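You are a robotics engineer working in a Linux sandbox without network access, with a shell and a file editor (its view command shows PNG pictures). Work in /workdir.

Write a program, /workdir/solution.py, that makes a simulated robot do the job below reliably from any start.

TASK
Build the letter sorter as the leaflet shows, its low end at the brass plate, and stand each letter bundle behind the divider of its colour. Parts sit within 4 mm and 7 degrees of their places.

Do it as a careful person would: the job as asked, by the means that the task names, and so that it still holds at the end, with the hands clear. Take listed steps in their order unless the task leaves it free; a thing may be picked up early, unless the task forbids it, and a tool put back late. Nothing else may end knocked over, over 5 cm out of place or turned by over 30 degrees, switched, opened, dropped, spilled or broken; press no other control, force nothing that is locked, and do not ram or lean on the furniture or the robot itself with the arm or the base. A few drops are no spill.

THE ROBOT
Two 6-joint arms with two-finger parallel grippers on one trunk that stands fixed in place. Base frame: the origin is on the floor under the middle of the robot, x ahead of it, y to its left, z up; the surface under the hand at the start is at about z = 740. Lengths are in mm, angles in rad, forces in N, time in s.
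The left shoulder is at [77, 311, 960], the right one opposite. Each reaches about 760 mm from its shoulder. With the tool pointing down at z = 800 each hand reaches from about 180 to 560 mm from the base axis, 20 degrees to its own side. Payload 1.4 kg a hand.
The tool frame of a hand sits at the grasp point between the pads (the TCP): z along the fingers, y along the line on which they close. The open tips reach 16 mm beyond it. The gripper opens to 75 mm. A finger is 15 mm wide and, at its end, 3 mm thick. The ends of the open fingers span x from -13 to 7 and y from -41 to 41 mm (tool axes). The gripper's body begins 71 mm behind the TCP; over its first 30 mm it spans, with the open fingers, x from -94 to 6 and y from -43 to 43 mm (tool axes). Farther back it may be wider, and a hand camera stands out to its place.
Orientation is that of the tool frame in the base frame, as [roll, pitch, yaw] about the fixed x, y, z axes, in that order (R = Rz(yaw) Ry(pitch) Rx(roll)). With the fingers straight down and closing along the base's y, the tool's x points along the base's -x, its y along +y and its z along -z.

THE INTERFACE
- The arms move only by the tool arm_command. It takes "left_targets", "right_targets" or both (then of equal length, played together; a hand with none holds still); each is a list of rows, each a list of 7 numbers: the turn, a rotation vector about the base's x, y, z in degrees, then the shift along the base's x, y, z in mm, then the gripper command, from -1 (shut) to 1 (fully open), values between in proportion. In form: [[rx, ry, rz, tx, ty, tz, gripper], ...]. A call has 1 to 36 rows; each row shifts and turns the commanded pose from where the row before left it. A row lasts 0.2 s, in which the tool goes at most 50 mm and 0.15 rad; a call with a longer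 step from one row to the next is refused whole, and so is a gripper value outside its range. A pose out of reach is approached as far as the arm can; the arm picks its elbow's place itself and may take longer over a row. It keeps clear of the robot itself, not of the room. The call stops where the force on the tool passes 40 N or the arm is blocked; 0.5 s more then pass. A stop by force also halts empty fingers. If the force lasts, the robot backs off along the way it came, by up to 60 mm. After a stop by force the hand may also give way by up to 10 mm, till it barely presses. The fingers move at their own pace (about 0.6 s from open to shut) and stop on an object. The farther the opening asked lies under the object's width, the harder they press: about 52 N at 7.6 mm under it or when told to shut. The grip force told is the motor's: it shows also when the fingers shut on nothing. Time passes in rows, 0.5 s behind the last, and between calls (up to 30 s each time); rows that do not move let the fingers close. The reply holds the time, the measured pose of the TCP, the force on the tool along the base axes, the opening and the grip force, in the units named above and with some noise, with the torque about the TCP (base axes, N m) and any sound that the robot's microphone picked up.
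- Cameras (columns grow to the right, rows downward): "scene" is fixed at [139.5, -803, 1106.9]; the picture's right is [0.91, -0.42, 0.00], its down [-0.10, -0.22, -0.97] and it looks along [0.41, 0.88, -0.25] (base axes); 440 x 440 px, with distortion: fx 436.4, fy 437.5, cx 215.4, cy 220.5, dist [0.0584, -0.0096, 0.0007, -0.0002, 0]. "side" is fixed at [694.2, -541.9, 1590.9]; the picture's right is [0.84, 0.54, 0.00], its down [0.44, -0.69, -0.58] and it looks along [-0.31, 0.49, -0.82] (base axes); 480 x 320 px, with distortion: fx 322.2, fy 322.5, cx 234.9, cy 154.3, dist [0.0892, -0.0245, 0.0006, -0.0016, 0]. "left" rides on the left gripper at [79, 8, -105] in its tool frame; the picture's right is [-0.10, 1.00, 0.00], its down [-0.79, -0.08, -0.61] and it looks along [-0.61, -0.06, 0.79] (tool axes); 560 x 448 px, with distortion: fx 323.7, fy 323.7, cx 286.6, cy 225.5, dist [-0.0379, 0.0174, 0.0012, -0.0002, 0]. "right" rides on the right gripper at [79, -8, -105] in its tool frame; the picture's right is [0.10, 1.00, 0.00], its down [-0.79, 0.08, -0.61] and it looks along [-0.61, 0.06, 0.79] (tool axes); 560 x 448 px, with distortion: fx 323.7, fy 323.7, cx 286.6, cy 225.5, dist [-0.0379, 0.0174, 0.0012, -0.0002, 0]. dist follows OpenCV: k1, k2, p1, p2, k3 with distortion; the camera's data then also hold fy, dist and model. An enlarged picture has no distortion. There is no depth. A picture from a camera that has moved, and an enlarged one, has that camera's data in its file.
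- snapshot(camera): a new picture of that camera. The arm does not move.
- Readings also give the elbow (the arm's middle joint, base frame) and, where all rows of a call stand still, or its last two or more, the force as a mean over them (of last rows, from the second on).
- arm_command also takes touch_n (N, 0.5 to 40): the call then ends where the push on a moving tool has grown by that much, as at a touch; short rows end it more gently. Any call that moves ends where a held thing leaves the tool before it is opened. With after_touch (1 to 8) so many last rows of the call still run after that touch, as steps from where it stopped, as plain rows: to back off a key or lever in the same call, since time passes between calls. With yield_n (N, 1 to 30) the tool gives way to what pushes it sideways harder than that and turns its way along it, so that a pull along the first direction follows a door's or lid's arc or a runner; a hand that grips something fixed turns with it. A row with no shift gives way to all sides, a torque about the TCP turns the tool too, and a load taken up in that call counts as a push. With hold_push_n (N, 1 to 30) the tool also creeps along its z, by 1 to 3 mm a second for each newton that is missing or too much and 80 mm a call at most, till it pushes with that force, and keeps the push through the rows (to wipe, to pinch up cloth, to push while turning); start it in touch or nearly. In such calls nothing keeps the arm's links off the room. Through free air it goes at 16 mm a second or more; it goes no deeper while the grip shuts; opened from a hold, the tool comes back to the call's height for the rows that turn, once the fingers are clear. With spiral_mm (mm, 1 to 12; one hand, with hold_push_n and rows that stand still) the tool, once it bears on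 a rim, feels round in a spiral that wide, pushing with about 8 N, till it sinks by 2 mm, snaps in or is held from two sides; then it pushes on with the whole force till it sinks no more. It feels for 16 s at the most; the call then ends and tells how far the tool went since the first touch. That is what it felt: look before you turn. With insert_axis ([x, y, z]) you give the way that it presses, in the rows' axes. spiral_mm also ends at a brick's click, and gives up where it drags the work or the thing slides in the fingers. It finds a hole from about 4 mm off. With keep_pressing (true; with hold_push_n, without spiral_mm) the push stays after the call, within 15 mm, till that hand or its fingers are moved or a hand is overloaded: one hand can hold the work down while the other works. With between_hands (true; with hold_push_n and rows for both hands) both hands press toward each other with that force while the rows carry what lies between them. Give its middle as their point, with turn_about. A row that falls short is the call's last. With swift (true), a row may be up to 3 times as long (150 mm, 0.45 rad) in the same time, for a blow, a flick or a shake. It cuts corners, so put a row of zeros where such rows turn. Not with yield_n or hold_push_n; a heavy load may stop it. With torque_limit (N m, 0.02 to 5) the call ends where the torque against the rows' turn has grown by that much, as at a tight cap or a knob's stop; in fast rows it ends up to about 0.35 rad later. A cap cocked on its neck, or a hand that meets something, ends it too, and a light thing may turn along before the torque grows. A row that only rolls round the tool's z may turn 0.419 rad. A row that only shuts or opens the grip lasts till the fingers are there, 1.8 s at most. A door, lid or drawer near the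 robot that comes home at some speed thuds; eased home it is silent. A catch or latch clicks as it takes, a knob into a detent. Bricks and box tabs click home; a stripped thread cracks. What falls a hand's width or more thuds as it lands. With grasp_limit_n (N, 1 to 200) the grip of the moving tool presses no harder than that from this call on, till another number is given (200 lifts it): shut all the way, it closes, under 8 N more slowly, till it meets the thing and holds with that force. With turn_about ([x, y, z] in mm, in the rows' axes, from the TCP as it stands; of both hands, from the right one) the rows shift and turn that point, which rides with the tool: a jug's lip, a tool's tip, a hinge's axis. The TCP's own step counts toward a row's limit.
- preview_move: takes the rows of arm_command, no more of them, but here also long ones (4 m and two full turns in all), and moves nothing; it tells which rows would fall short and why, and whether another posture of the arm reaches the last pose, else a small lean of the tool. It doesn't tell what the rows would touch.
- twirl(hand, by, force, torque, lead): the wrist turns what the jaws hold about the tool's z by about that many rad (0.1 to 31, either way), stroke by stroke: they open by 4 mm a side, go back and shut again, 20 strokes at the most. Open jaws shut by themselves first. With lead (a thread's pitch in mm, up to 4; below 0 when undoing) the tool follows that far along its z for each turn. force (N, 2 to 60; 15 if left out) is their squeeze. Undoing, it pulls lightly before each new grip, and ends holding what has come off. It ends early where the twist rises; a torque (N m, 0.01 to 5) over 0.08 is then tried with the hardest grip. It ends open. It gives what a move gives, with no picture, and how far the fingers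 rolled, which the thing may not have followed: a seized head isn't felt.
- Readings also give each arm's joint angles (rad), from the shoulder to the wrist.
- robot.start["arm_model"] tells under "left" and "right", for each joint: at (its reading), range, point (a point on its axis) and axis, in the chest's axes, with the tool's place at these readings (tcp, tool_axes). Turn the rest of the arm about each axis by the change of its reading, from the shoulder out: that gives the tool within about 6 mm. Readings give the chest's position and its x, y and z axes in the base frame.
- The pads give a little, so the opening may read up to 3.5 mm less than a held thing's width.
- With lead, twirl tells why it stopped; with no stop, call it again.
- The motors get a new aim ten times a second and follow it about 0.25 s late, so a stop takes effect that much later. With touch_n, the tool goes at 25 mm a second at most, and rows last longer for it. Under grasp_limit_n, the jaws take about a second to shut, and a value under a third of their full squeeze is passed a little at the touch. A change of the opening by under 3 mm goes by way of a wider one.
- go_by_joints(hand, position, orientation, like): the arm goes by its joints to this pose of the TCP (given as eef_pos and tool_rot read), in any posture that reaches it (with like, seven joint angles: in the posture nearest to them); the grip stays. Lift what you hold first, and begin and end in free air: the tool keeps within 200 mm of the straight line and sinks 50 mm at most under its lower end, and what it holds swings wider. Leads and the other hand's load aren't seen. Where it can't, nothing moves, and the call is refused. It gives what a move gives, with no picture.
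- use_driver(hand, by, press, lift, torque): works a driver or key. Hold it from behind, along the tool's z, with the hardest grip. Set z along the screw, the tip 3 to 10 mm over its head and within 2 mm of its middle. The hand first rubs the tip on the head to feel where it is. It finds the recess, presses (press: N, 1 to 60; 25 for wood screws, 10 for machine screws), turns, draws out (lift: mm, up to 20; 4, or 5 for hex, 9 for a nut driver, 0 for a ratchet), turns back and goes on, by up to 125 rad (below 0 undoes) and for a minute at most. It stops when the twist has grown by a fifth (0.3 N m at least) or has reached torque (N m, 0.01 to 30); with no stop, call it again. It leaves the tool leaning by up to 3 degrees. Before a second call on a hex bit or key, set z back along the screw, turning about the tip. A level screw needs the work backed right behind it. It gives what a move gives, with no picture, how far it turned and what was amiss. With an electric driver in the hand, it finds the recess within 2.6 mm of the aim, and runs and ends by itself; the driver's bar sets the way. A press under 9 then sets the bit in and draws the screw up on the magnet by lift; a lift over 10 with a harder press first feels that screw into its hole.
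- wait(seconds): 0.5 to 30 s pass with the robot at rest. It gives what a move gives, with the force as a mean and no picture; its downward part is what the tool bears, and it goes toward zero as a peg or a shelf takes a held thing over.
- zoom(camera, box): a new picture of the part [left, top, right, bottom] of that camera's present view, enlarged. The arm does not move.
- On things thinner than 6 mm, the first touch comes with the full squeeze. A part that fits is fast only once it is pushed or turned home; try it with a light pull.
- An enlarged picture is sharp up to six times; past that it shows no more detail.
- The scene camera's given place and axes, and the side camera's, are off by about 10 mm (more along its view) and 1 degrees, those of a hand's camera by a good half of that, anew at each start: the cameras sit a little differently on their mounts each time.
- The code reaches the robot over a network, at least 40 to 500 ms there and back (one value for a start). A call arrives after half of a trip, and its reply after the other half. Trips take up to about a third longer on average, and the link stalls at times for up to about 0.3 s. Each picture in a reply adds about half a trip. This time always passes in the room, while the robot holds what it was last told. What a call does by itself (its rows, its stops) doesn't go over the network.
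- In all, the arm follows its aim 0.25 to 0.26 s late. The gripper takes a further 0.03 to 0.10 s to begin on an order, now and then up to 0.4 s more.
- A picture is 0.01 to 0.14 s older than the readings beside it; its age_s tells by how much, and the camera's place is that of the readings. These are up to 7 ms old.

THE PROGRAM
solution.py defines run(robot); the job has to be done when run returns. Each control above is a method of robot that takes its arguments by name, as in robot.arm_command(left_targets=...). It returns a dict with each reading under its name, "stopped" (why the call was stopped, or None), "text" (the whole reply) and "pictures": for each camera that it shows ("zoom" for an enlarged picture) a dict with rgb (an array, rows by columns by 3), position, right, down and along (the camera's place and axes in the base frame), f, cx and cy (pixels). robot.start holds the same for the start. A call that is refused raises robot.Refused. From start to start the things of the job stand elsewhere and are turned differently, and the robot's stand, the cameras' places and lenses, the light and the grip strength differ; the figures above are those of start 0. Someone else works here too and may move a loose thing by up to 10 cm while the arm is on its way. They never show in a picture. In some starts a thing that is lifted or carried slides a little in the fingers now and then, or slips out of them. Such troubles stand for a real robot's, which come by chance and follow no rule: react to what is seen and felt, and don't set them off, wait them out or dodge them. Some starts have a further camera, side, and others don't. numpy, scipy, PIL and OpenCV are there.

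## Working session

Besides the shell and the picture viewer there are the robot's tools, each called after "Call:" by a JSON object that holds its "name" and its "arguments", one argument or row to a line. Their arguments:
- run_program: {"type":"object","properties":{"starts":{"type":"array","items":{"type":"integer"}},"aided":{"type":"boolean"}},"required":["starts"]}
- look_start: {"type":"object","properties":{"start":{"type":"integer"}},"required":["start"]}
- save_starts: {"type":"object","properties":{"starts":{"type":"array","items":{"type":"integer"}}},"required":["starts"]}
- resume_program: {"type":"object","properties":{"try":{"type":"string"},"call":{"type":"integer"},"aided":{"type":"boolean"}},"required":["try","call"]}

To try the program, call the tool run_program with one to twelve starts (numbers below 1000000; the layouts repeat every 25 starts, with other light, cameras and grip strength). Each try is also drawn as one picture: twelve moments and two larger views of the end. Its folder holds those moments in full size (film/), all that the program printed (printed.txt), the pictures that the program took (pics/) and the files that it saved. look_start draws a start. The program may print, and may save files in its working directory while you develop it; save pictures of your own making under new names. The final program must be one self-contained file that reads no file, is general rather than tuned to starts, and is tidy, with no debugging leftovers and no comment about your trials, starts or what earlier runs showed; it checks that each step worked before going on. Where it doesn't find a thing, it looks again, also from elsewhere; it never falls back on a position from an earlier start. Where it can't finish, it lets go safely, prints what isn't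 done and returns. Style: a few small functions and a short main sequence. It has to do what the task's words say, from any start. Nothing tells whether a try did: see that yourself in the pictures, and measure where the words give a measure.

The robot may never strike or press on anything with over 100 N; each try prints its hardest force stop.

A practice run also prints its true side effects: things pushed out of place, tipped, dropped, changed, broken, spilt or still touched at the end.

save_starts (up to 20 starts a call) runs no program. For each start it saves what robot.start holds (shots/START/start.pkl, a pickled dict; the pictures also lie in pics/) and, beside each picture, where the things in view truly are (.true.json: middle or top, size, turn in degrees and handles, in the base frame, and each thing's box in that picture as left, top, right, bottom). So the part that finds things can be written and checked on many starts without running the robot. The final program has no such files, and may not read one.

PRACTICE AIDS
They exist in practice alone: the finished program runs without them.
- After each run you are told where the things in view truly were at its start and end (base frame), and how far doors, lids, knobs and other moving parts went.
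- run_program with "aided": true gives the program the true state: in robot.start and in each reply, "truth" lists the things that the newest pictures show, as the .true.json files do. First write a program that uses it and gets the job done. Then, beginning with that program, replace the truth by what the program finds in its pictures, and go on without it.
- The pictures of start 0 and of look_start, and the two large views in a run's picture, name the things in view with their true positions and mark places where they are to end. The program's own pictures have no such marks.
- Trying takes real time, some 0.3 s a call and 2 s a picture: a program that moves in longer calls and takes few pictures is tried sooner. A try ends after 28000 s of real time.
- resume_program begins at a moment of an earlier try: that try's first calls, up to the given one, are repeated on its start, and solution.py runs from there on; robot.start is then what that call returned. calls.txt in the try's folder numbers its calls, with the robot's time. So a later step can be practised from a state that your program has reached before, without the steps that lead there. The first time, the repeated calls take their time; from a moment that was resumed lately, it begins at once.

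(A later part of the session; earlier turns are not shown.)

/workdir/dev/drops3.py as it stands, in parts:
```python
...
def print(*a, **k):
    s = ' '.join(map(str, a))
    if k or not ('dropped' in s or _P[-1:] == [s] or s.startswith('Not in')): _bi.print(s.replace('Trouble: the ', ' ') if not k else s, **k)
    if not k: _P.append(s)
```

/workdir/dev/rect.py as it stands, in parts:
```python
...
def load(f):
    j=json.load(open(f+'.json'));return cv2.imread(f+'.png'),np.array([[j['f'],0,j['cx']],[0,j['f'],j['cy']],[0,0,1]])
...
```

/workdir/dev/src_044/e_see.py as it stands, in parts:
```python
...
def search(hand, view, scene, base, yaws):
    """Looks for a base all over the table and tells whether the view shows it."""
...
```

Call:
{"name": "run_program", "arguments": {
  "starts": [1,3,5,7,8,9,10,13,14,15,16,17],
  "aided": true
}}

```text
start 1: the program ran to its end; ended at 1808 s after 904 calls; force stops 0; side effects: none; picture: runs/048_start1/film.png
truly, at the start (base frame, mm): sorter plinth middle [506.0, 22.0, 752.0], turned -76.0 degrees; stepped rail middle [584.0, 269.0, 797.0], turned -105.0 degrees; stepped rail middle [619.0, 259.0, 797.0], turned -105.0 degrees; green divider middle [512.0, 288.0, 794.0], turned -105.0 degrees; yellow divider middle [405.0, 318.0, 794.0], turned -105.0 degrees; red divider middle [548.0, 279.0, 794.0], turned -105.0 degrees; blue divider middle [441.0, 308.0, 794.0], turned -105.0 degrees; black divider middle [477.0, 298.0, 794.0], turned -105.0 degrees; green letter bundle middle [570.0, -282.0, 793.0], turned -109.0 degrees; yellow letter bundle middle [460.0, -244.0, 793.0], turned -109.0 degrees; red letter bundle middle [625.0, -301.0, 793.0], turned -109.0 degrees; blue letter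 bundle middle [515.0, -263.0, 793.0], turned -109.0 degrees; letter holder middle [542.0, -273.0, 753.0], turned -109.0 degrees; board holder middle [512.0, 288.0, 751.0], turned -105.0 degrees
truly, at the end (base frame, mm): sorter plinth middle [407.0, 8.0, 752.0], turned -86.0 degrees; stepped rail middle [411.0, -42.0, 799.0], turned 4.0 degrees; stepped rail middle [404.0, 58.0, 799.0], turned 4.0 degrees; green divider middle [328.0, 3.0, 812.0], turned -86.0 degrees; yellow divider middle [368.0, 5.0, 826.0], turned -86.0 degrees; red divider middle [408.0, 8.0, 840.0], turned 94.0 degrees; blue divider middle [448.0, 10.0, 854.0], turned -86.0 degrees; black divider middle [490.0, 13.0, 868.0], turned 94.0 degrees; green letter bundle middle [348.0, 4.0, 851.0], turned -86.0 degrees; yellow letter bundle middle [389.0, 7.0, 865.0], turned -86.0 degrees; red letter bundle middle [427.0, 10.0, 879.0], turned -86.0 degrees; blue letter bundle middle [467.0, 11.0, 893.0], turned -87.0 degrees; board holder middle [512.0, 289.0, 751.0], turned -103.0 degrees; letter holder middle [537.0, -276.0, 753.0], turned -111.0 degrees
PD 81 first rail 6
PD 129 second rail 5
 second rail has not gone in.
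PD 215 black divider 1
PD 308 blue divider 3
PD 355 red divider 3
 plinth is not where it was.
PD 433 green divider 7
DROP 459 [('green divider', array([432., 348., 777.]))] stopped in row 18 
 left hand was stopped in row 18 (left hand): the held thing left the tool.
PD 564 yellow divider 1
 letter holder is not where it was.
 red bundle is not where it should be.
 plinth is not where it was.
PD 651 red bundle 2
 plinth is not where it was.
 letter holder is not where it was.
PD 733 blue bundle 4
PD 783 green bundle 3
PD 859 yellow bundle 2
The sorter is built and filled.
calls 904 t 1807.8 cpu 332

start 3: the program ran to its end; ended at 839 s after 391 calls; force stops 0; side effects: none; picture: runs/048_start3/film.png
truly, at the start (base frame, mm): sorter plinth middle [468.0, -5.0, 752.0], turned -178.0 degrees; stepped rail middle [567.0, 322.0, 797.0], turned -67.0 degrees; stepped rail middle [601.0, 336.0, 797.0], turned -67.0 degrees; green divider middle [499.0, 293.0, 794.0], turned -67.0 degrees; yellow divider middle [397.0, 249.0, 794.0], turned -67.0 degrees; red divider middle [533.0, 307.0, 794.0], turned -67.0 degrees; blue divider middle [431.0, 264.0, 794.0], turned -67.0 degrees; black divider middle [465.0, 278.0, 794.0], turned -67.0 degrees; green letter bundle middle [536.0, -259.0, 793.0], turned -82.0 degrees; yellow letter bundle middle [421.0, -274.0, 793.0], turned -82.0 degrees; red letter bundle middle [594.0, -251.0, 793.0], turned -82.0 degrees; blue letter bundle middle [479.0, -266.0, 793.0], turned -82.0 degrees; letter holder middle [508.0, -262.0, 753.0], turned -82.0 degrees; board holder middle [499.0, 293.0, 751.0], turned -67.0 degrees
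truly, at the end (base frame, mm): sorter plinth middle [379.0, -5.0, 752.0], turned -178.0 degrees; stepped rail middle [320.0, 353.0, 788.0], turned -79.0 degrees; stepped rail middle [429.0, -4.0, 799.0], turned -88.0 degrees; green divider middle [457.0, 286.0, 794.0], turned -67.0 degrees; yellow divider middle [343.0, 253.0, 794.0], turned -67.0 degrees; red divider middle [362.0, 480.0, 786.0], turned 172.0 degrees; blue divider middle [403.0, 343.0, 820.0], turned -5.0 degrees; black divider middle [415.0, 289.0, 818.0], turned -23.0 degrees; green letter bundle middle [536.0, -259.0, 793.0], turned -82.0 degrees; yellow letter bundle middle [421.0, -274.0, 793.0], turned -82.0 degrees; red letter bundle middle [594.0, -251.0, 793.0], turned -82.0 degrees; blue letter bundle middle [479.0, -266.0, 793.0], turned -82.0 degrees; board holder middle [454.0, 284.0, 751.0], turned -67.0 degrees; letter holder middle [508.0, -262.0, 753.0], turned -82.0 degrees
PD 73 first rail 1
PD 126 second rail 2
 second rail has not gone in.
PD 194 black divider 7
PD 242 blue divider 3
PD 292 red divider 2
 red divider has not gone in.
 plinth is not where it was.
 plinth cannot be found.
 plinth is not where it was.
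 plinth cannot be found.
 plinth is not where it was.
 plinth cannot be found.
 plinth is not where it was.
 plinth cannot be found.
 plinth is not where it was.
 plinth cannot be found.
Giving up: the plinth cannot be found.
calls 391 t 838.8 cpu 190

start 5: the program ran to its end; ended at 1393 s after 672 calls; force stops 0; side effects: none; picture: runs/048_start5/film.png
truly, at the start (base frame, mm): sorter plinth middle [447.0, -93.0, 752.0], turned -98.0 degrees; stepped rail middle [562.0, 157.0, 797.0], turned -104.0 degrees; stepped rail middle [598.0, 148.0, 797.0], turned -104.0 degrees; green divider middle [490.0, 174.0, 794.0], turned -104.0 degrees; yellow divider middle [382.0, 200.0, 794.0], turned -104.0 degrees; red divider middle [526.0, 165.0, 794.0], turned -104.0 degrees; blue divider middle [418.0, 192.0, 794.0], turned -104.0 degrees; black divider middle [454.0, 183.0, 794.0], turned -104.0 degrees; green letter bundle middle [554.0, -312.0, 793.0], turned -86.0 degrees; yellow letter bundle middle [438.0, -320.0, 793.0], turned -86.0 degrees; red letter bundle middle [612.0, -307.0, 793.0], turned -86.0 degrees; blue letter bundle middle [496.0, -316.0, 793.0], turned -86.0 degrees; letter holder middle [525.0, -314.0, 753.0], turned -86.0 degrees; board holder middle [490.0, 174.0, 751.0], turned -104.0 degrees
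truly, at the end (base frame, mm): sorter plinth middle [389.0, -48.0, 752.0], turned -97.0 degrees; stepped rail middle [383.0, -98.0, 799.0], turned -7.0 degrees; stepped rail middle [396.0, 2.0, 799.0], turned -7.0 degrees; green divider middle [310.0, -39.0, 812.0], turned -97.0 degrees; yellow divider middle [349.0, -43.0, 826.0], turned 83.0 degrees; red divider middle [389.0, -48.0, 840.0], turned -97.0 degrees; blue divider middle [429.0, -53.0, 854.0], turned 83.0 degrees; black divider middle [469.0, -58.0, 868.0], turned -98.0 degrees; green letter bundle middle [330.0, -40.0, 851.0], turned -97.0 degrees; yellow letter bundle middle [368.0, -46.0, 865.0], turned 83.0 degrees; red letter bundle middle [409.0, -51.0, 879.0], turned 82.0 degrees; blue letter bundle middle [449.0, -56.0, 893.0], turned -97.0 degrees; board holder middle [496.0, 171.0, 751.0], turned -105.0 degrees; letter holder middle [534.0, -315.0, 753.0], turned -86.0 degrees
PD 73 first rail 2
PD 121 second rail 3
PD 164 black divider 3
PD 226 blue divider 5
PD 272 red divider 3
PD 317 green divider 4
PD 381 yellow divider 4
PD 475 red bundle 2
PD 522 blue bundle 5
PD 565 green bundle 5
PD 633 yellow bundle 1
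The sorter is built and filled.
calls 672 t 1393.2 cpu 252

start 7: the program ran to its end; ended at 529 s after 271 calls; force stops 0; side effects: none; picture: runs/048_start7/film.png
truly, at the start (base frame, mm): sorter plinth middle [504.0, -29.0, 752.0], turned -95.0 degrees; stepped rail middle [526.0, 211.0, 797.0], turned -88.0 degrees; stepped rail middle [563.0, 212.0, 797.0], turned -88.0 degrees; green divider middle [452.0, 209.0, 794.0], turned -88.0 degrees; yellow divider middle [341.0, 206.0, 794.0], turned -88.0 degrees; red divider middle [489.0, 210.0, 794.0], turned -88.0 degrees; blue divider middle [378.0, 207.0, 794.0], turned -88.0 degrees; black divider middle [415.0, 208.0, 794.0], turned -88.0 degrees; green letter bundle middle [568.0, -279.0, 793.0], turned -104.0 degrees; yellow letter bundle middle [455.0, -252.0, 793.0], turned -104.0 degrees; red letter bundle middle [624.0, -293.0, 793.0], turned -104.0 degrees; blue letter bundle middle [512.0, -265.0, 793.0], turned -104.0 degrees; board holder middle [452.0, 209.0, 751.0], turned -88.0 degrees; letter holder middle [540.0, -272.0, 753.0], turned -104.0 degrees
truly, at the end (base frame, mm): sorter plinth middle [401.0, -17.0, 752.0], turned -95.0 degrees; stepped rail middle [395.0, 427.0, 789.0], turned 141.0 degrees; stepped rail middle [398.0, 413.0, 789.0], turned 141.0 degrees; green divider middle [452.0, 209.0, 794.0], turned -89.0 degrees; yellow divider middle [341.0, 206.0, 794.0], turned -89.0 degrees; red divider middle [489.0, 210.0, 794.0], turned -89.0 degrees; blue divider middle [378.0, 207.0, 794.0], turned -89.0 degrees; black divider middle [415.0, 208.0, 794.0], turned -89.0 degrees; green letter bundle middle [568.0, -279.0, 793.0], turned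 -104.0 degrees; yellow letter bundle middle [455.0, -252.0, 793.0], turned -104.0 degrees; red letter bundle middle [624.0, -293.0, 793.0], turned -104.0 degrees; blue letter bundle middle [512.0, -265.0, 793.0], turned -104.0 degrees; board holder middle [452.0, 209.0, 751.0], turned -89.0 degrees; letter holder middle [540.0, -272.0, 753.0], turned -104.0 degrees
PD 54 first rail 5
 grip on the first rail has failed.
 first rail is not where it should be.
 grip on the first rail has failed.
Giving up: the grip on the first rail has failed.
calls 271 t 528.9 cpu 48

start 8: the program ran to its end; ended at 1100 s after 546 calls; force stops 0; side effects: none; picture: runs/048_start8/film.png
truly, at the start (base frame, mm): sorter plinth middle [482.0, 7.0, 752.0], turned -89.0 degrees; stepped rail middle [540.0, 235.0, 797.0], turned -102.0 degrees; stepped rail middle [576.0, 227.0, 797.0], turned -102.0 degrees; green divider middle [468.0, 250.0, 794.0], turned -102.0 degrees; yellow divider middle [359.0, 274.0, 794.0], turned -102.0 degrees; red divider middle [504.0, 243.0, 794.0], turned -102.0 degrees; blue divider middle [395.0, 266.0, 794.0], turned -102.0 degrees; black divider middle [431.0, 258.0, 794.0], turned -102.0 degrees; green letter bundle middle [560.0, -229.0, 793.0], turned -73.0 degrees; yellow letter bundle middle [449.0, -263.0, 793.0], turned -73.0 degrees; red letter bundle middle [616.0, -213.0, 793.0], turned -73.0 degrees; blue letter bundle middle [505.0, -246.0, 793.0], turned -73.0 degrees; letter holder middle [533.0, -238.0, 753.0], turned -73.0 degrees; board holder middle [468.0, 250.0, 751.0], turned -102.0 degrees
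truly, at the end (base frame, mm): sorter plinth middle [407.0, -2.0, 752.0], turned -78.0 degrees; stepped rail middle [417.0, -51.0, 799.0], turned 12.0 degrees; stepped rail middle [397.0, 47.0, 799.0], turned 12.0 degrees; green divider middle [329.0, -17.0, 812.0], turned 102.0 degrees; yellow divider middle [368.0, -9.0, 826.0], turned -78.0 degrees; red divider middle [408.0, -2.0, 840.0], turned -78.0 degrees; blue divider middle [446.0, 7.0, 854.0], turned -78.0 degrees; black divider middle [487.0, 15.0, 868.0], turned -78.0 degrees; green letter bundle middle [460.0, -254.0, 777.0], turned -74.0 degrees; yellow letter bundle middle [384.0, -277.0, 793.0], turned -74.0 degrees; red letter bundle middle [426.0, 1.0, 879.0], turned 101.0 degrees; blue letter bundle middle [465.0, 10.0, 893.0], turned 100.0 degrees; letter holder middle [467.0, -253.0, 753.0], turned -74.0 degrees; board holder middle [452.0, 253.0, 751.0], turned -102.0 degrees
 first rail has not stayed in its place.
PD 232 green divider 1
PD 281 yellow divider 6
PD 347 red bundle 5
PD 401 blue bundle 6
PD 456 green bundle 6
Trouble: there is no room to push the green bundle.
Giving up: there is no room to push the green bundle.
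calls 546 t 1099.5 cpu 267

start 9: the program ran to its end; ended at 1690 s after 704 calls; force stops 0; side effects: ls rail0 was dropped, not set down; ls letters2 was dropped, not set down; ls letters1 was dropped, not set down; picture: runs/048_start9/film.png
truly, at the start (base frame, mm): sorter plinth middle [435.0, -90.0, 752.0], turned -98.0 degrees; stepped rail middle [507.0, 161.0, 797.0], turned -107.0 degrees; stepped rail middle [542.0, 150.0, 797.0], turned -107.0 degrees; green divider middle [436.0, 182.0, 794.0], turned -107.0 degrees; yellow divider middle [330.0, 215.0, 794.0], turned -107.0 degrees; red divider middle [471.0, 172.0, 794.0], turned -107.0 degrees; blue divider middle [365.0, 204.0, 794.0], turned -107.0 degrees; black divider middle [401.0, 193.0, 794.0], turned -107.0 degrees; green letter bundle middle [434.0, -332.0, 793.0], turned -98.0 degrees; yellow letter bundle middle [319.0, -316.0, 793.0], turned -98.0 degrees; red letter bundle middle [491.0, -340.0, 793.0], turned -98.0 degrees; blue letter bundle middle [376.0, -324.0, 793.0], turned -98.0 degrees; letter holder middle [405.0, -328.0, 753.0], turned -98.0 degrees; board holder middle [436.0, 182.0, 751.0], turned -107.0 degrees
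truly, at the end (base frame, mm): sorter plinth middle [365.0, -65.0, 752.0], turned -100.0 degrees; stepped rail middle [357.0, -114.0, 799.0], turned -10.0 degrees; stepped rail middle [374.0, -16.0, 799.0], turned -10.0 degrees; green divider middle [287.0, -52.0, 812.0], turned 80.0 degrees; yellow divider middle [326.0, -58.0, 826.0], turned 80.0 degrees; red divider middle [365.0, -65.0, 840.0], turned -100.0 degrees; blue divider middle [405.0, -71.0, 854.0], turned -100.0 degrees; black divider middle [444.0, -78.0, 868.0], turned -100.0 degrees; green letter bundle middle [306.0, -54.0, 851.0], turned 80.0 degrees; yellow letter bundle middle [345.0, -61.0, 865.0], turned 80.0 degrees; red letter bundle middle [384.0, -69.0, 879.0], turned -100.0 degrees; blue letter bundle middle [422.0, -76.0, 893.0], turned 80.0 degrees; letter holder middle [405.0, -328.0, 753.0], turned -98.0 degrees; board holder middle [444.0, 180.0, 751.0], turned -108.0 degrees
PD 65 first rail 2
PD 110 second rail 7
PD 153 black divider 4
 black divider cannot be found.
PD 228 blue divider 7
PD 280 red divider 6
PD 346 green divider 3
PD 437 yellow divider 6
 letter holder is not where it was.
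PD 520 red bundle 7
PD 565 blue bundle 2
PD 612 green bundle 3
PD 662 yellow bundle 7
The sorter is built and filled.
calls 704 t 1689.8 cpu 283

start 10: the program ran to its end; ended at 1641 s after 860 calls; force stops 0; side effects: none; picture: runs/048_start10/film.png
truly, at the start (base frame, mm): sorter plinth middle [451.0, 5.0, 752.0], turned -113.0 degrees; stepped rail middle [488.0, 265.0, 797.0], turned -106.0 degrees; stepped rail middle [524.0, 254.0, 797.0], turned -106.0 degrees; green divider middle [417.0, 285.0, 794.0], turned -106.0 degrees; yellow divider middle [311.0, 316.0, 794.0], turned -106.0 degrees; red divider middle [453.0, 275.0, 794.0], turned -106.0 degrees; blue divider middle [346.0, 305.0, 794.0], turned -106.0 degrees; black divider middle [382.0, 295.0, 794.0], turned -106.0 degrees; green letter bundle middle [467.0, -289.0, 793.0], turned -111.0 degrees; yellow letter bundle middle [359.0, -248.0, 793.0], turned -111.0 degrees; red letter bundle middle [522.0, -309.0, 793.0], turned -111.0 degrees; blue letter bundle middle [413.0, -268.0, 793.0], turned -111.0 degrees; board holder middle [417.0, 285.0, 751.0], turned -106.0 degrees; letter holder middle [440.0, -279.0, 753.0], turned -111.0 degrees
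truly, at the end (base frame, mm): sorter plinth middle [365.0, -11.0, 752.0], turned -103.0 degrees; stepped rail middle [354.0, -60.0, 799.0], turned -13.0 degrees; stepped rail middle [376.0, 38.0, 799.0], turned -13.0 degrees; green divider middle [287.0, 8.0, 812.0], turned 77.0 degrees; yellow divider middle [326.0, -2.0, 826.0], turned -103.0 degrees; red divider middle [365.0, -10.0, 840.0], turned -103.0 degrees; blue divider middle [404.0, -20.0, 854.0], turned -103.0 degrees; black divider middle [443.0, -29.0, 868.0], turned -103.0 degrees; green letter bundle middle [477.0, -293.0, 794.0], turned -113.0 degrees; yellow letter bundle middle [363.0, -245.0, 793.0], turned -113.0 degrees; red letter bundle middle [384.0, -16.0, 879.0], turned -103.0 degrees; blue letter bundle middle [481.0, 485.0, 810.0], turned -18.0 degrees; board holder middle [417.0, 285.0, 751.0], turned -106.0 degrees; letter holder middle [444.0, -278.0, 753.0], turned -113.0 degrees
PD 191 green divider 2
PD 238 yellow divider 6
PD 310 red bundle 2
PD 353 blue bundle 4
 blue bundle is not where it should be.
 blue bundle is not held so that it can go in.
Giving up: the blue bundle is not held so that it can go in.
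calls 860 t 1641.3 cpu 182

start 13: the program ran to its end; ended at 1084 s after 551 calls; force stops 0; side effects: none; picture: runs/048_start13/film.png
truly, at the start (base frame, mm): sorter plinth middle [486.0, -22.0, 752.0], turned 82.0 degrees; stepped rail middle [558.0, 234.0, 797.0], turned -93.0 degrees; stepped rail middle [595.0, 232.0, 797.0], turned -93.0 degrees; green divider middle [484.0, 237.0, 794.0], turned -93.0 degrees; yellow divider middle [373.0, 242.0, 794.0], turned -93.0 degrees; red divider middle [521.0, 235.0, 794.0], turned -93.0 degrees; blue divider middle [410.0, 241.0, 794.0], turned -93.0 degrees; black divider middle [447.0, 239.0, 794.0], turned -93.0 degrees; green letter bundle middle [566.0, -278.0, 793.0], turned -101.0 degrees; yellow letter bundle middle [452.0, -255.0, 793.0], turned -101.0 degrees; red letter bundle middle [622.0, -289.0, 793.0], turned -101.0 degrees; blue letter bundle middle [509.0, -267.0, 793.0], turned -101.0 degrees; letter holder middle [537.0, -272.0, 753.0], turned -101.0 degrees; board holder middle [484.0, 237.0, 751.0], turned -93.0 degrees
truly, at the end (base frame, mm): sorter plinth middle [398.0, -26.0, 752.0], turned 81.0 degrees; stepped rail middle [406.0, 24.0, 799.0], turned 170.0 degrees; stepped rail middle [390.0, -75.0, 799.0], turned 170.0 degrees; green divider middle [477.0, -39.0, 812.0], turned 80.0 degrees; yellow divider middle [438.0, -32.0, 826.0], turned -99.0 degrees; red divider middle [398.0, -26.0, 840.0], turned 81.0 degrees; blue divider middle [359.0, -19.0, 854.0], turned 81.0 degrees; black divider middle [317.0, -12.0, 868.0], turned 81.0 degrees; green letter bundle middle [458.0, -35.0, 851.0], turned -99.0 degrees; yellow letter bundle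 middle [417.0, -29.0, 865.0], turned 81.0 degrees; red letter bundle middle [379.0, -21.0, 879.0], turned -100.0 degrees; blue letter bundle middle [338.0, -15.0, 893.0], turned -99.0 degrees; letter holder middle [534.0, -275.0, 753.0], turned -102.0 degrees; board holder middle [500.0, 234.0, 751.0], turned -93.0 degrees
PD 270 yellow divider 7
PD 362 red bundle 3
PD 406 blue bundle 4
PD 450 green bundle 1
PD 509 yellow bundle 3
The sorter is built and filled.
calls 551 t 1083.7 cpu 180

start 14: the program ran to its end; ended at 748 s after 375 calls; force stops 1, the hardest at 43 N; side effects: none; picture: runs/048_start14/film.png
truly, at the start (base frame, mm): sorter plinth middle [472.0, 1.0, 752.0], turned -98.0 degrees; stepped rail middle [584.0, 239.0, 797.0], turned -105.0 degrees; stepped rail middle [620.0, 230.0, 797.0], turned -105.0 degrees; green divider middle [512.0, 258.0, 794.0], turned -105.0 degrees; yellow divider middle [405.0, 287.0, 794.0], turned -105.0 degrees; red divider middle [548.0, 249.0, 794.0], turned -105.0 degrees; blue divider middle [441.0, 277.0, 794.0], turned -105.0 degrees; black divider middle [477.0, 268.0, 794.0], turned -105.0 degrees; green letter bundle middle [503.0, -246.0, 793.0], turned -79.0 degrees; yellow letter bundle middle [389.0, -268.0, 793.0], turned -79.0 degrees; red letter bundle middle [559.0, -234.0, 793.0], turned -79.0 degrees; blue letter bundle middle [446.0, -257.0, 793.0], turned -79.0 degrees; board holder middle [512.0, 258.0, 751.0], turned -105.0 degrees; letter holder middle [474.0, -251.0, 753.0], turned -79.0 degrees
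truly, at the end (base frame, mm): sorter plinth middle [404.0, -1.0, 752.0], turned -97.0 degrees; stepped rail middle [398.0, -51.0, 799.0], turned -7.0 degrees; stepped rail middle [410.0, 48.0, 799.0], turned -7.0 degrees; green divider middle [447.0, 261.0, 794.0], turned -106.0 degrees; yellow divider middle [372.0, 279.0, 794.0], turned -106.0 degrees; red divider middle [485.0, 252.0, 794.0], turned -106.0 degrees; blue divider middle [376.0, 283.0, 808.0], turned -106.0 degrees; black divider middle [483.0, -11.0, 868.0], turned -97.0 degrees; green letter bundle middle [503.0, -246.0, 793.0], turned -79.0 degrees; yellow letter bundle middle [389.0, -268.0, 793.0], turned -79.0 degrees; red letter bundle middle [559.0, -234.0, 793.0], turned -79.0 degrees; blue letter bundle middle [446.0, -257.0, 793.0], turned -79.0 degrees; board holder middle [447.0, 261.0, 751.0], turned -106.0 degrees; letter holder middle [474.0, -251.0, 753.0], turned -79.0 degrees
PD 97 second rail 1
PD 140 black divider 3
PD 190 blue divider 3
 left hand was stopped in row 12 (left hand): the force on the tool passed its limit at 43 N (the readings are from after the stop).
 blue divider has not gone in.
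 grip on the blue divider has failed.
Giving up: the grip on the blue divider has failed.
calls 375 t 747.7 cpu 162

start 15: the program ran to its end; ended at 665 s after 321 calls; force stops 0; side effects: none; picture: runs/048_start15/film.png
truly, at the start (base frame, mm): sorter plinth middle [532.0, -91.0, 752.0], turned -86.0 degrees; stepped rail middle [566.0, 176.0, 797.0], turned -98.0 degrees; stepped rail middle [603.0, 171.0, 797.0], turned -98.0 degrees; green divider middle [493.0, 186.0, 794.0], turned -98.0 degrees; yellow divider middle [383.0, 201.0, 794.0], turned -98.0 degrees; red divider middle [530.0, 181.0, 794.0], turned -98.0 degrees; blue divider middle [420.0, 196.0, 794.0], turned -98.0 degrees; black divider middle [456.0, 191.0, 794.0], turned -98.0 degrees; green letter bundle middle [555.0, -331.0, 793.0], turned -102.0 degrees; yellow letter bundle middle [441.0, -306.0, 793.0], turned -102.0 degrees; red letter bundle middle [611.0, -343.0, 793.0], turned -102.0 degrees; blue letter bundle middle [498.0, -319.0, 793.0], turned -102.0 degrees; letter holder middle [526.0, -325.0, 753.0], turned -102.0 degrees; board holder middle [493.0, 186.0, 751.0], turned -98.0 degrees
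truly, at the end (base frame, mm): sorter plinth middle [401.0, -49.0, 752.0], turned -96.0 degrees; stepped rail middle [396.0, -99.0, 799.0], turned -6.0 degrees; stepped rail middle [407.0, 1.0, 799.0], turned -6.0 degrees; green divider middle [426.0, 190.0, 794.0], turned -101.0 degrees; yellow divider middle [351.0, 207.0, 808.0], turned -101.0 degrees; red divider middle [462.0, 184.0, 794.0], turned -101.0 degrees; blue divider middle [356.0, 210.0, 794.0], turned -101.0 degrees; black divider middle [481.0, -58.0, 868.0], turned -96.0 degrees; green letter bundle middle [555.0, -331.0, 793.0], turned -102.0 degrees; yellow letter bundle middle [441.0, -306.0, 793.0], turned -102.0 degrees; red letter bundle middle [611.0, -343.0, 793.0], turned -102.0 degrees; blue letter bundle middle [498.0, -319.0, 793.0], turned -102.0 degrees; board holder middle [426.0, 190.0, 751.0], turned -101.0 degrees; letter holder middle [526.0, -325.0, 753.0], turned -102.0 degrees
PD 174 blue divider 3
 blue divider is not seen in the hand.
 grip on the blue divider has failed.
Giving up: the grip on the blue divider has failed.
calls 321 t 665.2 cpu 119

start 16: the program ran to its end; ended at 739 s after 418 calls; force stops 0; side effects: none; picture: runs/048_start16/film.png
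truly, at the start (base frame, mm): sorter plinth middle [500.0, -52.0, 752.0], turned -117.0 degrees; stepped rail middle [597.0, 233.0, 797.0], turned -81.0 degrees; stepped rail middle [634.0, 239.0, 797.0], turned -81.0 degrees; green divider middle [524.0, 221.0, 794.0], turned -81.0 degrees; yellow divider middle [415.0, 203.0, 794.0], turned -81.0 degrees; red divider middle [561.0, 227.0, 794.0], turned -81.0 degrees; blue divider middle [451.0, 209.0, 794.0], turned -81.0 degrees; black divider middle [488.0, 215.0, 794.0], turned -81.0 degrees; green letter bundle middle [471.0, -304.0, 793.0], turned -73.0 degrees; yellow letter bundle middle [361.0, -339.0, 793.0], turned -73.0 degrees; red letter bundle middle [527.0, -287.0, 793.0], turned -73.0 degrees; blue letter bundle middle [416.0, -321.0, 793.0], turned -73.0 degrees; letter holder middle [444.0, -313.0, 753.0], turned -73.0 degrees; board holder middle [524.0, 221.0, 751.0], turned -81.0 degrees
truly, at the end (base frame, mm): sorter plinth middle [406.0, -29.0, 752.0], turned -98.0 degrees; stepped rail middle [399.0, -78.0, 799.0], turned -8.0 degrees; stepped rail middle [414.0, 21.0, 799.0], turned -8.0 degrees; green divider middle [327.0, -17.0, 812.0], turned -99.0 degrees; yellow divider middle [367.0, -22.0, 826.0], turned -98.0 degrees; red divider middle [406.0, -28.0, 840.0], turned -98.0 degrees; blue divider middle [446.0, -35.0, 854.0], turned -98.0 degrees; black divider middle [487.0, -40.0, 868.0], turned -98.0 degrees; green letter bundle middle [346.0, -19.0, 851.0], turned 82.0 degrees; yellow letter bundle middle [386.0, -25.0, 865.0], turned 81.0 degrees; red letter bundle middle [427.0, -32.0, 879.0], turned -99.0 degrees; blue letter bundle middle [467.0, -39.0, 893.0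], turned 81.0 degrees; letter holder middle [444.0, -313.0, 753.0], turned -73.0 degrees; board holder middle [529.0, 219.0, 751.0], turned -82.0 degrees
PD 327 green bundle 6
PD 375 yellow bundle 5
The sorter is built and filled.
calls 418 t 738.8 cpu 102

start 17: the program ran to its end; ended at 1720 s after 831 calls; force stops 0; side effects: none; picture: runs/048_start17/film.png
truly, at the start (base frame, mm): sorter plinth middle [523.0, -67.0, 752.0], turned -86.0 degrees; stepped rail middle [565.0, 181.0, 797.0], turned -88.0 degrees; stepped rail middle [602.0, 182.0, 797.0], turned -88.0 degrees; green divider middle [491.0, 178.0, 794.0], turned -88.0 degrees; yellow divider middle [380.0, 175.0, 794.0], turned -88.0 degrees; red divider middle [528.0, 180.0, 794.0], turned -88.0 degrees; blue divider middle [417.0, 176.0, 794.0], turned -88.0 degrees; black divider middle [454.0, 177.0, 794.0], turned -88.0 degrees; green letter bundle middle [530.0, -282.0, 793.0], turned -82.0 degrees; yellow letter bundle middle [416.0, -299.0, 793.0], turned -82.0 degrees; red letter bundle middle [588.0, -274.0, 793.0], turned -82.0 degrees; blue letter bundle middle [473.0, -290.0, 793.0], turned -82.0 degrees; letter holder middle [502.0, -286.0, 753.0], turned -82.0 degrees; board holder middle [491.0, 178.0, 751.0], turned -88.0 degrees
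truly, at the end (base frame, mm): sorter plinth middle [382.0, -61.0, 752.0], turned -100.0 degrees; stepped rail middle [374.0, -112.0, 799.0], turned -10.0 degrees; stepped rail middle [393.0, -14.0, 806.0], turned -10.0 degrees; green divider middle [304.0, -48.0, 813.0], turned 78.0 degrees; yellow divider middle [342.0, -57.0, 828.0], turned -101.0 degrees; red divider middle [380.0, -65.0, 843.0], turned -101.0 degrees; blue divider middle [419.0, -74.0, 859.0], turned 80.0 degrees; black divider middle [458.0, -82.0, 874.0], turned -99.0 degrees; green letter bundle middle [504.0, -289.0, 793.0], turned -84.0 degrees; yellow letter bundle middle [389.0, -299.0, 793.0], turned -84.0 degrees; red letter bundle middle [398.0, -70.0, 883.0], turned -100.0 degrees; blue letter bundle middle [436.0, -82.0, 899.0], turned -100.0 degrees; letter holder middle [476.0, -291.0, 753.0], turned -84.0 degrees; board holder middle [487.0, 174.0, 751.0], turned -89.0 degrees
 left arm has come to the end of its reach.
PD 166 blue divider 4
PD 243 red divider 3
 red divider has not gone in.
PD 308 green divider 7
 green divider has not gone in.
PD 401 yellow divider 1
PD 465 red bundle 3
 red bundle lies where it cannot be gripped.
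PD 584 blue bundle 4
PD 636 green bundle 1
 plinth is not where it was.
 green bundle has not gone in.
 plinth is not where it was.
 green bundle has not gone in.
 plinth is not where it was.
Giving up: the plinth is not where it was.
calls 831 t 1719.5 cpu 393
```

```bash
cd /workdir; awk '$1>=292 && $1<=352' runs/048_start3/log.txt | grep -v -e ' grip ' | grep -v -e 'sight . board' -e eye_on | awk '!($1<315 && /follow/)' | cut -c1-175 | head -75
```

```text
292  550    PRACTICE DROP red divider
292  550    !! put dropped
292  550   !! build dropped
292  550  recover
292  550  build red divider
292  550   retrieve
292  550    locate
295  561     sight l plinth 0.87 (9 0 8 8 8) e [-0.1 -1.2 0.7 -0.2 -9.1 -1.7] err [-0.5 -8.7] -0.5
300  572     make_out 3
300  572     make_out board holder mid [487.4 291.1 793.3] y [9.2 3.8 -0.1] z [0.1 0 10] true [488.0, 300.0, 794.0] tilt 0
300  572   plinth_slide None
302  593   take left red divider x 22 lean 0
307  601   take width 3.2 off [0.1 0.1 0.1 -0.3 -2.4 -0.7]
309  603   sight r plinth 0.77 (9 8 8 7 3) e [1 3.1 -1 0.2 -3 -1.7] err [1.8 -7.6] -0.2
309  603   put red divider
312  613    sight r plinth 0.82 (9 8 8 8 3) e [1 3 -1 0.2 -3 -2.2] err [1.9 -7.6] -0.1
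313  613    watch 0.86 0.87 off [10.1 8.2 0.6 -4.1 1 163.5] hold [-0.2 -0.1 -0.1 -0.6 -0.1 -1.4] err [-0.3 -0.9 0.4] yaw -0.7 tilt 13
315  618    sight r plinth 0.79 (9 9 9 7 3) e [1 3 -1 0.2 -3 -1.9] err [1.8 -7.4] -0.1
316  618    watch 0.73 0.78 off [0 0.1 -0.5 -0.3 1.4 63.9] hold [-0.1 -0.1 -0.1 -0.7 0 -2] err [-1.3 -1.6 -0.1] yaw -0.5 tilt 0
317  622    follow l 2 -> [358 -13.7 899.4] lag [-0.2 -0.1 0.6 1.5 0.9 0.6] F [2 -1 0]
318  622    sight r plinth 0.81 (9 9 9 7 3) e [1 3 -1 0.2 -3 -2] err [1.7 -7.3] -0.1
319  622    watch 0.72 0.77 off [-0.2 0 -0.2 0.6 0.9 43.2] hold [-0.1 -0.1 -0.1 -0.6 0 -2] err [-0.5 -1 0.2] yaw -0.2 tilt 1
320  628    follow l 3 -> [350.6 -11.6 867.3] lag [0 -1.7 1.2 9.1 -1.3 -13.8] F [-1 0 19]
321  628    sight r plinth 0.80 (9 8 9 7 4) e [1 3 -1 0.2 -3 -1.7] err [1.9 -7.4] -0.1
322  628    watch 0.76 0.82 off [-0.1 10.8 -0.9 -0.6 0.4 19.3] hold [-0.6 12.5 -0.1 -12.3 -0.7 3.8] err [-1 -1.3 0.5] yaw 0.1 tilt 11
323  633    follow l 2 -> [351.6 -14.2 881] lag [-0.6 -1.6 0.6 6.8 -0.4 0.5] F [0 -1 -2]
324  633    lost 0.49 err [1.9 -7.4] -0.1
324  633    !! sight the plinth is not where it was
324  633    !! watch the plinth is not where it was
325  636    follow l 2 -> [348.2 -14.4 867.3] lag [0.2 -2.5 0.1 10.2 -0.2 -10.8] F [1 -2 12]
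326  636    sight r plinth 0.78 (8 9 8 7 4) e [0.9 3 -1 0.2 -3 -1.6] err [1.9 -7.4] -0.1
327  636    watch 0.65 0.76 off [0.5 10 0.5 1.4 -0.2 13.5] hold [-0.7 12.2 0 -13 -0.7 2.6] err [-0.7 -2.2 -1.2] yaw -0.4 tilt 10
327  636    !! put the red divider has not gone in
327  636   !! build the red divider has not gone in
327  636  recover
327  636  build red divider
327  636   plinth_slide None
328  644   follow r 6 -> [262.6 -251.6 1010.6] lag [-0.6 0.1 -0.4 -0.2 0.7 -0.8] F [0 -1 -0]
329  644   sight r plinth 0.84 (9 8 9 8 6) e [0.8 2.9 -1 0.2 -3 -5] err [1.5 -4.1] 0.1
329  644   put red divider
330  648    follow l 12 -> [351 7.3 1007.6] lag [-1.1 0 0.4 1.5 -1.3 0.3] F [3 -3 0]
331  648    lost 0.34 err [1.5 -4.1] 0.1
331  648    !! sight the plinth is not where it was
331  648    !! watch the plinth is not where it was
332  651    follow l 2 -> [352 7.1 982.8] lag [0 0 0.1 -1 0.2 -0.2] F [1 -1 -0]
333  651    lost 0.34 err [1.5 -4.1] 0.1
333  651    !! sight the plinth is not where it was
333  651    !! watch the plinth is not where it was
333  651    !! put the plinth is not where it was
333  651   !! build the plinth is not where it was
333  651  recover
334  656   follow l 17 -> [342.1 329.3 1061] lag [0.6 -0.2 0.1 -0.4 5.2 -2.9] F [0 0 -3]
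335  660   follow r 15 -> [345.3 -326 1064.4] lag [-0.2 -0.4 0.1 2.8 0.7 2.1] F [0 0 1]
336  663   follow r 9 -> [271.4 -168.6 1051] lag [0.2 0.1 0.2 -2.2 -0.2 -1.4] F [-1 0 -0]
337  663   search plinth False [380.5 -9.1] -178 err [1.5 -4.1] 0.1 shares 0.10 0.15 0.26 0.13 0.14 0.11
338  670   follow r 13 -> [306.1 -237.9 1077.5] lag [0.3 -0.4 0.1 0.6 -0.9 1.2] F [-1 1 -1]
339  670   search plinth False [380.5 -9.1] -178 err [1.5 -4.1] 0.1 shares 0.11 0.11 0.12 0.09 0.17 0.10
340  677   follow r 8 -> [347.6 -324.9 1067.2] lag [0.1 0.6 -0.4 0.3 -0.2 -1] F [0 1 -1]
341  677   search plinth False [380.5 -9.1] -178 err [1.5 -4.1] 0.1 shares 0.15 0.20 0.08 0.00 0.10 0.11
341  677   !! recover the plinth cannot be found
341  677  recover
341  677  build red divider
341  677   plinth_slide None
342  687   follow r 14 -> [284 -251.9 1037.3] lag [0.3 -0.1 0.2 -1.4 1.9 0.2] F [1 1 1]
343  687   lost 0.33 err [1.5 -4.1] 0.1
343  687   !! sight the plinth is not where it was
343  687   !! build the plinth is not where it was
343  687  recover
344  691   follow r 14 -> [346.3 -324.1 1066.6] lag [0 0.2 -0.2 1.4 -1.1 -0.6] F [-1 0 0]
345  693   follow l 3 -> [344.1 336.2 1056.9] lag [-0.2 0 0.2 1.1 -1.6 0] F [1 0 -1]
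346  696   follow r 9 -> [268.8 -171.4 1046.9] lag [0 -0.4 0.1 0.4 2.6 2.7] F [0 0 1]
347  696   search plinth False [380.5 -9.1] -178 err [1.5 -4.1] 0.1 shares 0.12 0.18 0.32 0.33 0.10 0.13
348  703   follow r 12 -> [307.5 -236.7 1081.4] lag [-0.1 0.1 0.2 -0.6 -2.1 -2.6] F [2 0 -0]
349  703   search plinth False [380.5 -9.1] -178 err [1.5 -4.1] 0.1 shares 0.34 0.11 0.12 0.10 0.11 0.24
350  709   follow r 9 -> [346.7 -324.2 1065.7] lag [-0.2 0.2 -0.4 1.1 -1.1 0.4] F [-1 0 -2]
```

```bash
cd /workdir/dev; cat > t42.py <<'E'
import glob,re,sys,numpy as np
np.set_printoptions(precision=1,suppress=True,linewidth=200)
from collections import Counter
tot=Counter();bad=[];good={}
def vec(l,k):
    m=re.search(k+r' \[([^\]]*)\]',l);return np.array(m[1].split(),float) if m else None
for f in sorted(glob.glob('/workdir/runs/0[2-9]*/log.txt')):
    if int(f.split('/')[-2][:3])<int(sys.argv[1]): continue
    name=None;prev=None;F=None
    for l in open(f):
        m=re.search(r'\d +put (.*)',l)
        if m: name=m[1];prev=None
        elif ' follow ' in l and '!!' not in l: F=vec(l,' F')
        elif name and re.search(r'\d +watch',l):
            o=vec(l,'off');e=vec(l,'err');k=name.split()[-1];lim={'rail':14,'divider':34,'bundle':9}[k]
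            if prev is not None and o[5]<lim<=prev[0][5] and prev[0][5]<lim+18:
                key=name if k=='divider' else k;tot[key]+=1
                if abs(o[1])>3.5 or o[5]>5: bad.append((k,f.split('/')[-2].replace('start',''),l.split()[0],name[:6],prev[0][2:5],prev[1][:2] if prev[1] is not None else '',o,F[2]))
                good.setdefault(k,[]).append(np.r_[prev[0],prev[1] if prev[1] is not None else [np.nan]*3])
                name=None
            prev=(o,e)
print(tot)
for b in sorted(bad,key=lambda b:b[0]+b[3]): print(*b[1:])
for k,v in good.items(): print(k,np.nanmean(v,0).round(2),np.nanstd(v,0).round(2))
E
python3 t42.py 28
```

```text
Counter({'bundle': 167, 'rail': 115, 'black divider': 56, 'blue divider': 53, 'red divider': 49, 'green divider': 48, 'yellow divider': 46})
030_136 126 black  [ 0.1 -0.4  0.1]  [ 0.3 -3.4 -0.2  6.8  1.9 17.8] 11.0
030_136 145 black  [0.2 0.4 1. ]  [ 0.6 -3.4 -0.1  6.3  2.6 17.8] 11.0
042_139 137 black  [-0.1  1.2 -0.4]  [-0.2 -2.9 -0.1  7.2 -2.3 17. ] 14.0
045_157 125 black  [-0.1  0.1  0.1] [ 0.  -1.2] [ 0.6 -3.  -0.1  7.2  3.2 17.2] 12.0
048_14 245 blue d [ 0.2  1.  -0.4] [-1.1  0.4] [ 0.   2.9  0.2 -9.3 -1.5 25.7] 25.0
048_14 264 blue d [ 0.  -1.   0.1] [-1.2  1.5] [-0.3  3.8  0.5 -9.8 -2.  25.8] 24.0
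048_14 286 blue d [0.1 0.  0.1] [-1.5  1.5] [-0.4  3.8  0.2 -9.  -1.6 26.5] 23.0
043_177 345 green  [ 0.   1.  -0.4]  [ 0.9  0.9  0.6 -2.7 -0.4 12.7] 18.0
048_17 347 green  [-0.1 -0.5  1. ] [-1.3  0.3] [-0.6 -0.1  0.   1.7  1.6 13.5] 21.0
048_17 275 red di [0.1 0.1 1.4] [0.1 0.3] [ 1.5  0.1  0.2  2.2  3.4 28.1] 28.0
048_3 322 red di [-0.2  0.6  0.9] [-0.5 -1. ] [-0.1 10.8 -0.9 -0.6  0.4 19.3] 19.0
029_107 57 first  [-0.1  0.2 -0.6] [-1.   0.2] [ 1.5 -3.6  0.   1.6  0.3  5.7] 23.0
030_127 168 first  [0.  1.1 0.7]  [-4.  -5.6  0.   0.9  0.9  9.2] 1.0
042_137 117 first  [-0.1 -0.2 -0.7]  [-0.2 -0.9  0.1  1.2  0.5 10.1] 10.0
042_148 116 first  [-0.3  1.9 -0.9]  [3.6 3.8 0.1 0.2 0.2 7.5] 2.0
043_161 82 first  [ 0.  -0.1  0.9]  [-0.1  3.4 -0.2 -0.8  0.9  5.1] 7.0
043_173 104 first  [-0.2  0.3 -0.3]  [-0.4  3.3 -0.1 -0.6  0.2  6.2] 6.0
045_157 72 first  [0.  0.3 0.2] [0.1 0.2] [ 0.5 -3.4  0.   0.9  0.   5.4] 21.0
048_17 94 first  [0.2 0.1 1.4] [-0.1  0.4] [ 0.5 -3.4  0.   1.1  0.   5.6] 15.0
048_8 79 first  [ 0.3 -0.5 -0.5] [-0.7 -0.7] [ 0.   3.2 -0.1 -0.4  0.7  5.1] 2.0
029_121 108 second [ 0.2 -0.3 -0.2] [0. 0.] [ 0.6  3.4  0.  -1.4 -0.4  5.7] 8.0
048_1 184 second [0.2 0.3 0.8] [0.1 0.1] [ 0.7  0.1 -0.1  0.8  1.7 13.9] 14.0
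048_3 171 second [-0.3  0.3  0. ] [0.  2.5] [-0.6 -1.6 -0.1  1.5 -0.6 10.1] 2.0
rail [-0.1 -0.   0.   0.2  0.1 20.1 -0.4  0.2  0.4] [0.7 0.9 0.2 0.8 0.6 1.7 0.5 0.6 2.7]
divider [ 0.   0.   0.  -0.   0.1 45.  -0.2  0.1  0.2] [0.2 0.2 0.1 0.6 0.6 1.  0.8 0.7 0.4]
bundle [ 0.   0.  -0.  -0.1  0.2 14.2 -0.6  0.1 -0.1] [0.2 0.2 0.2 0.6 0.6 1.1 1.4 0.7 1.1]
```

```bash
cd /workdir; awk '($1>=268 && $1<=307) || ($1>=343 && $1<=352)' runs/048_start17/log.txt | grep -v -e ' grip ' | grep -v -e 'sight . board' -e eye_on | cut -c1-150 | sed 's/ e \[.*//' | head -70; cd dev; python3 - <<'E'
import pickle,glob
last=None
for f in sorted(glob.glob('/workdir/runs/048_start17/st_*.pkl')):
    S=pickle.load(open(f,'rb'));z=sorted(t['centre'][2] for t in S['truth'] if t['name']=='stepped rail')
    if len(z)==2 and z!=last and int(f.split('_')[-2])>135: print(f[-12:],z)
    if len(z)==2: last=z
E
```

```text
268  477    sight r plinth 0.83 (8 8 9 5 9)
269  477    watch 0.95 0.91 off [-0.1 0.2 0 -0.3 0.4 64.9] hold [0.4 3.8 0.4 -3.7 0.6 -5.2] err [-0.1 0.4 -0.1] yaw 0.0 tilt 0
270  479    follow l 2 -> [403.4 -56.5 903.2] lag [0.1 0.3 -0.4 0.4 0 -1.1] F [2 -2 0]
271  479    sight r plinth 0.87 (9 8 9 7 9)
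272  479    watch 0.97 0.92 off [0.2 -0.1 0.1 0.1 1.4 45.6] hold [0.3 3.7 0.4 -3.4 0.5 -5.2] err [0.1 0.3 0.6] yaw 0.1 tilt 0
273  483    follow l 3 -> [401.4 -56.4 873.7] lag [1 0.7 -0.6 1.9 0.1 -20] F [-3 2 28]
274  483    sight r plinth 0.91 (9 8 8 8 9)
275  483    watch 0.96 0.92 off [1.5 0.1 0.2 2.2 3.4 28.1] hold [0.2 5.6 0.3 -5.6 0.2 -5] err [0.5 0 0.1] yaw 0.2 tilt 1
276  487    follow l 2 -> [405.7 -62 895.6] lag [1.4 0.7 -0.6 -0.4 3.5 -6] F [-1 2 2]
277  487    sight r plinth 0.87 (9 7 8 7 9)
278  487    watch 0.95 0.88 off [0.5 0.5 0.2 2.8 3.6 28.6] hold [0.3 5.6 0.3 -5.7 0.4 -5.1] err [0.5 -0.1 0.6] yaw 0.2 tilt 0
278  487    !! put the red divider has not gone in
278  487   !! build the red divider has not gone in
278  487  recover
278  487  build red divider
278  487   plinth_slide None
279  493   follow r 4 -> [231.9 -278.9 1060.2] lag [-0.5 0.3 -0.4 -1.5 -0.6 0.3] F [-1 0 -1]
280  493   sight r plinth 0.83 (9 8 8 5 8)
280  493   put red divider
281  493    sight r plinth 0.93 (9 8 9 9 9)
282  493    watch 0.95 0.92 off [0.5 0.4 0.2 3 3.7 28.5] hold [0.3 5.6 0.3 -5.7 0.4 -5] err [0.6 0 0.5] yaw 0.2 tilt 0
283  496    follow l 4 -> [398.6 -51.4 917.1] lag [0.1 0.5 -0.3 0.7 0.8 -1.6] F [2 -2 0]
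284  496    sight r plinth 0.91 (9 8 9 8 9)
285  496    watch 0.97 0.94 off [-0.4 1.4 -0.3 -4.1 -3.1 58.7] hold [0.4 5.6 0.4 -5.6 0.5 -5.3] err [-0.3 0.5 -0.3] yaw -0.3 tilt 1
286  499    follow l 2 -> [400.3 -53.1 922.4] lag [-0.1 0.3 -0.2 0.4 -0.1 -1.4] F [0 0 0]
287  499    sight r plinth 0.88 (9 8 9 8 7)
288  499    watch 0.96 0.92 off [-0.2 0.1 0 -1.1 -0.9 64.8] hold [0.4 5.6 0.4 -5.5 0.5 -5.4] err [-0.1 0.4 -0.2] yaw -0.0 tilt 0
289  501    follow l 2 -> [400.6 -53.8 901.6] lag [-0.1 0.1 -0.2 -0.1 0.1 -0.8] F [0 0 0]
290  501    sight r plinth 0.90 (9 9 9 9 7)
291  501    watch 0.96 0.92 off [-0.2 0.2 0 0 -0.4 44.7] hold [0.3 5.7 0.4 -5.5 0.5 -5.2] err [0.1 -0.3 0.7] yaw -0.0 tilt 0
292  505    follow l 3 -> [400.6 -54.3 856.7] lag [0.2 0.5 -0.3 -0.7 0.6 -3.8] F [1 -1 4]
293  505    sight r plinth 0.94 (9 9 9 9 9)
294  505    watch 0.95 0.94 off [0.4 -0.5 0 0.3 0.3 0.8] hold [0.3 5.6 0.3 -5.7 0.4 -5] err [0 -0.1 0.8] yaw -0.0 tilt 1
294  505    let_go
296  509     follow l 4 -> [401.2 -54.8 927.8] lag [0.3 0.6 -0.2 -1.1 1.2 -2.5] F [-1 2 -0]
297  509   sight r plinth 0.95 (9 9 9 9 9 9)
297  509  build green divider
298  514   follow l 15 -> [471.3 173.7 961.4] lag [0.5 0.5 -0.1 -0.3 0.2 -3.8] F [2 0 0]
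299  517   follow r 9 -> [207.1 -292 991.6] lag [0.6 -0.3 0.7 0.8 1.4 -0.8] F [0 0 0]
299  517   take left green divider x 0 lean 0
301  520    follow l 6 -> [474.1 167.1 868.1] lag [-0.3 -0.1 -0.2 0 1 0.5] F [0 0 1]
303  523    follow l 4 -> [474.4 166.8 807.5] lag [-0.1 -0.2 -0.2 0.1 1 0.9] F [0 -1 1]
304  525   take width 2.9 off [-0.2 -0.1 0 1.1 1.7 1.2]
305  527   follow l 2 -> [473.8 167.7 830.6] lag [-0.2 -0.3 -0.2 0.7 0.1 2.8] F [0 -1 -2]
306  527   sight r plinth 0.87 (9 8 8 6 8 9)
306  527   put green divider
343  614    sight r plinth 0.91 (8 7 8 9 9 9)
344  614    watch 0.86 0.92 off [0 0.3 -0.1 -0.5 1 44.5] hold [-0.3 0.2 0.4 5.2 -0.2 -3.8] err [-1.3 0.3 -0.5] yaw -0.1 tilt 0
345  618    follow l 3 -> [314.9 -85.6 839.7] lag [-0.2 0.5 0.3 -0.3 -1.5 -13.2] F [-1 -2 21]
346  618    sight r plinth 0.91 (8 6 9 9 9 9)
347  618    watch 0.83 0.92 off [-0.6 -0.1 0 1.7 1.6 13.5] hold [-0.2 0.2 0.3 5 -0.1 -4.2] err [-1.2 0.4 -0.5] yaw 0.0 tilt 1
348  622    follow l 2 -> [315.7 -88.2 855.5] lag [0.1 0.5 0.3 -1.1 0.5 -0.2] F [2 -3 0]
349  622    sight r plinth 0.89 (8 7 8 8 9 8)
350  622    watch 0.84 0.90 off [-0.1 -0.1 0.1 0.9 0.6 21.6] hold [-0.2 0.4 0.3 5.5 -0.1 -3.9] err [-1.3 0.7 -0.4] yaw 0.1 tilt 0
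350  622    !! put the green divider has not gone in
350  622   !! build the green divider has not gone in
350  622  recover
350  622  build green divider
350  622   plinth_slide None
351  628   follow r 3 -> [208.6 -291.2 990.9] lag [0.1 -0.3 -0.1 0.2 0.5 -0.1] F [0 1 -1]
352  628   sight r plinth 0.86 (9 7 8 6 8 9)
352  628   put green divider
st_522_e.pkl [799.0, 805.0]
st_524_e.pkl [800.0, 806.0]
st_526_e.pkl [799.0, 807.0]
st_530_e.pkl [799.0, 806.0]
st_714_x.pkl [799.0, 807.0]
st_716_s.pkl [799.0, 806.0]
st_800_x.pkl [798.0, 807.0]
st_802_s.pkl [799.0, 806.0]
```

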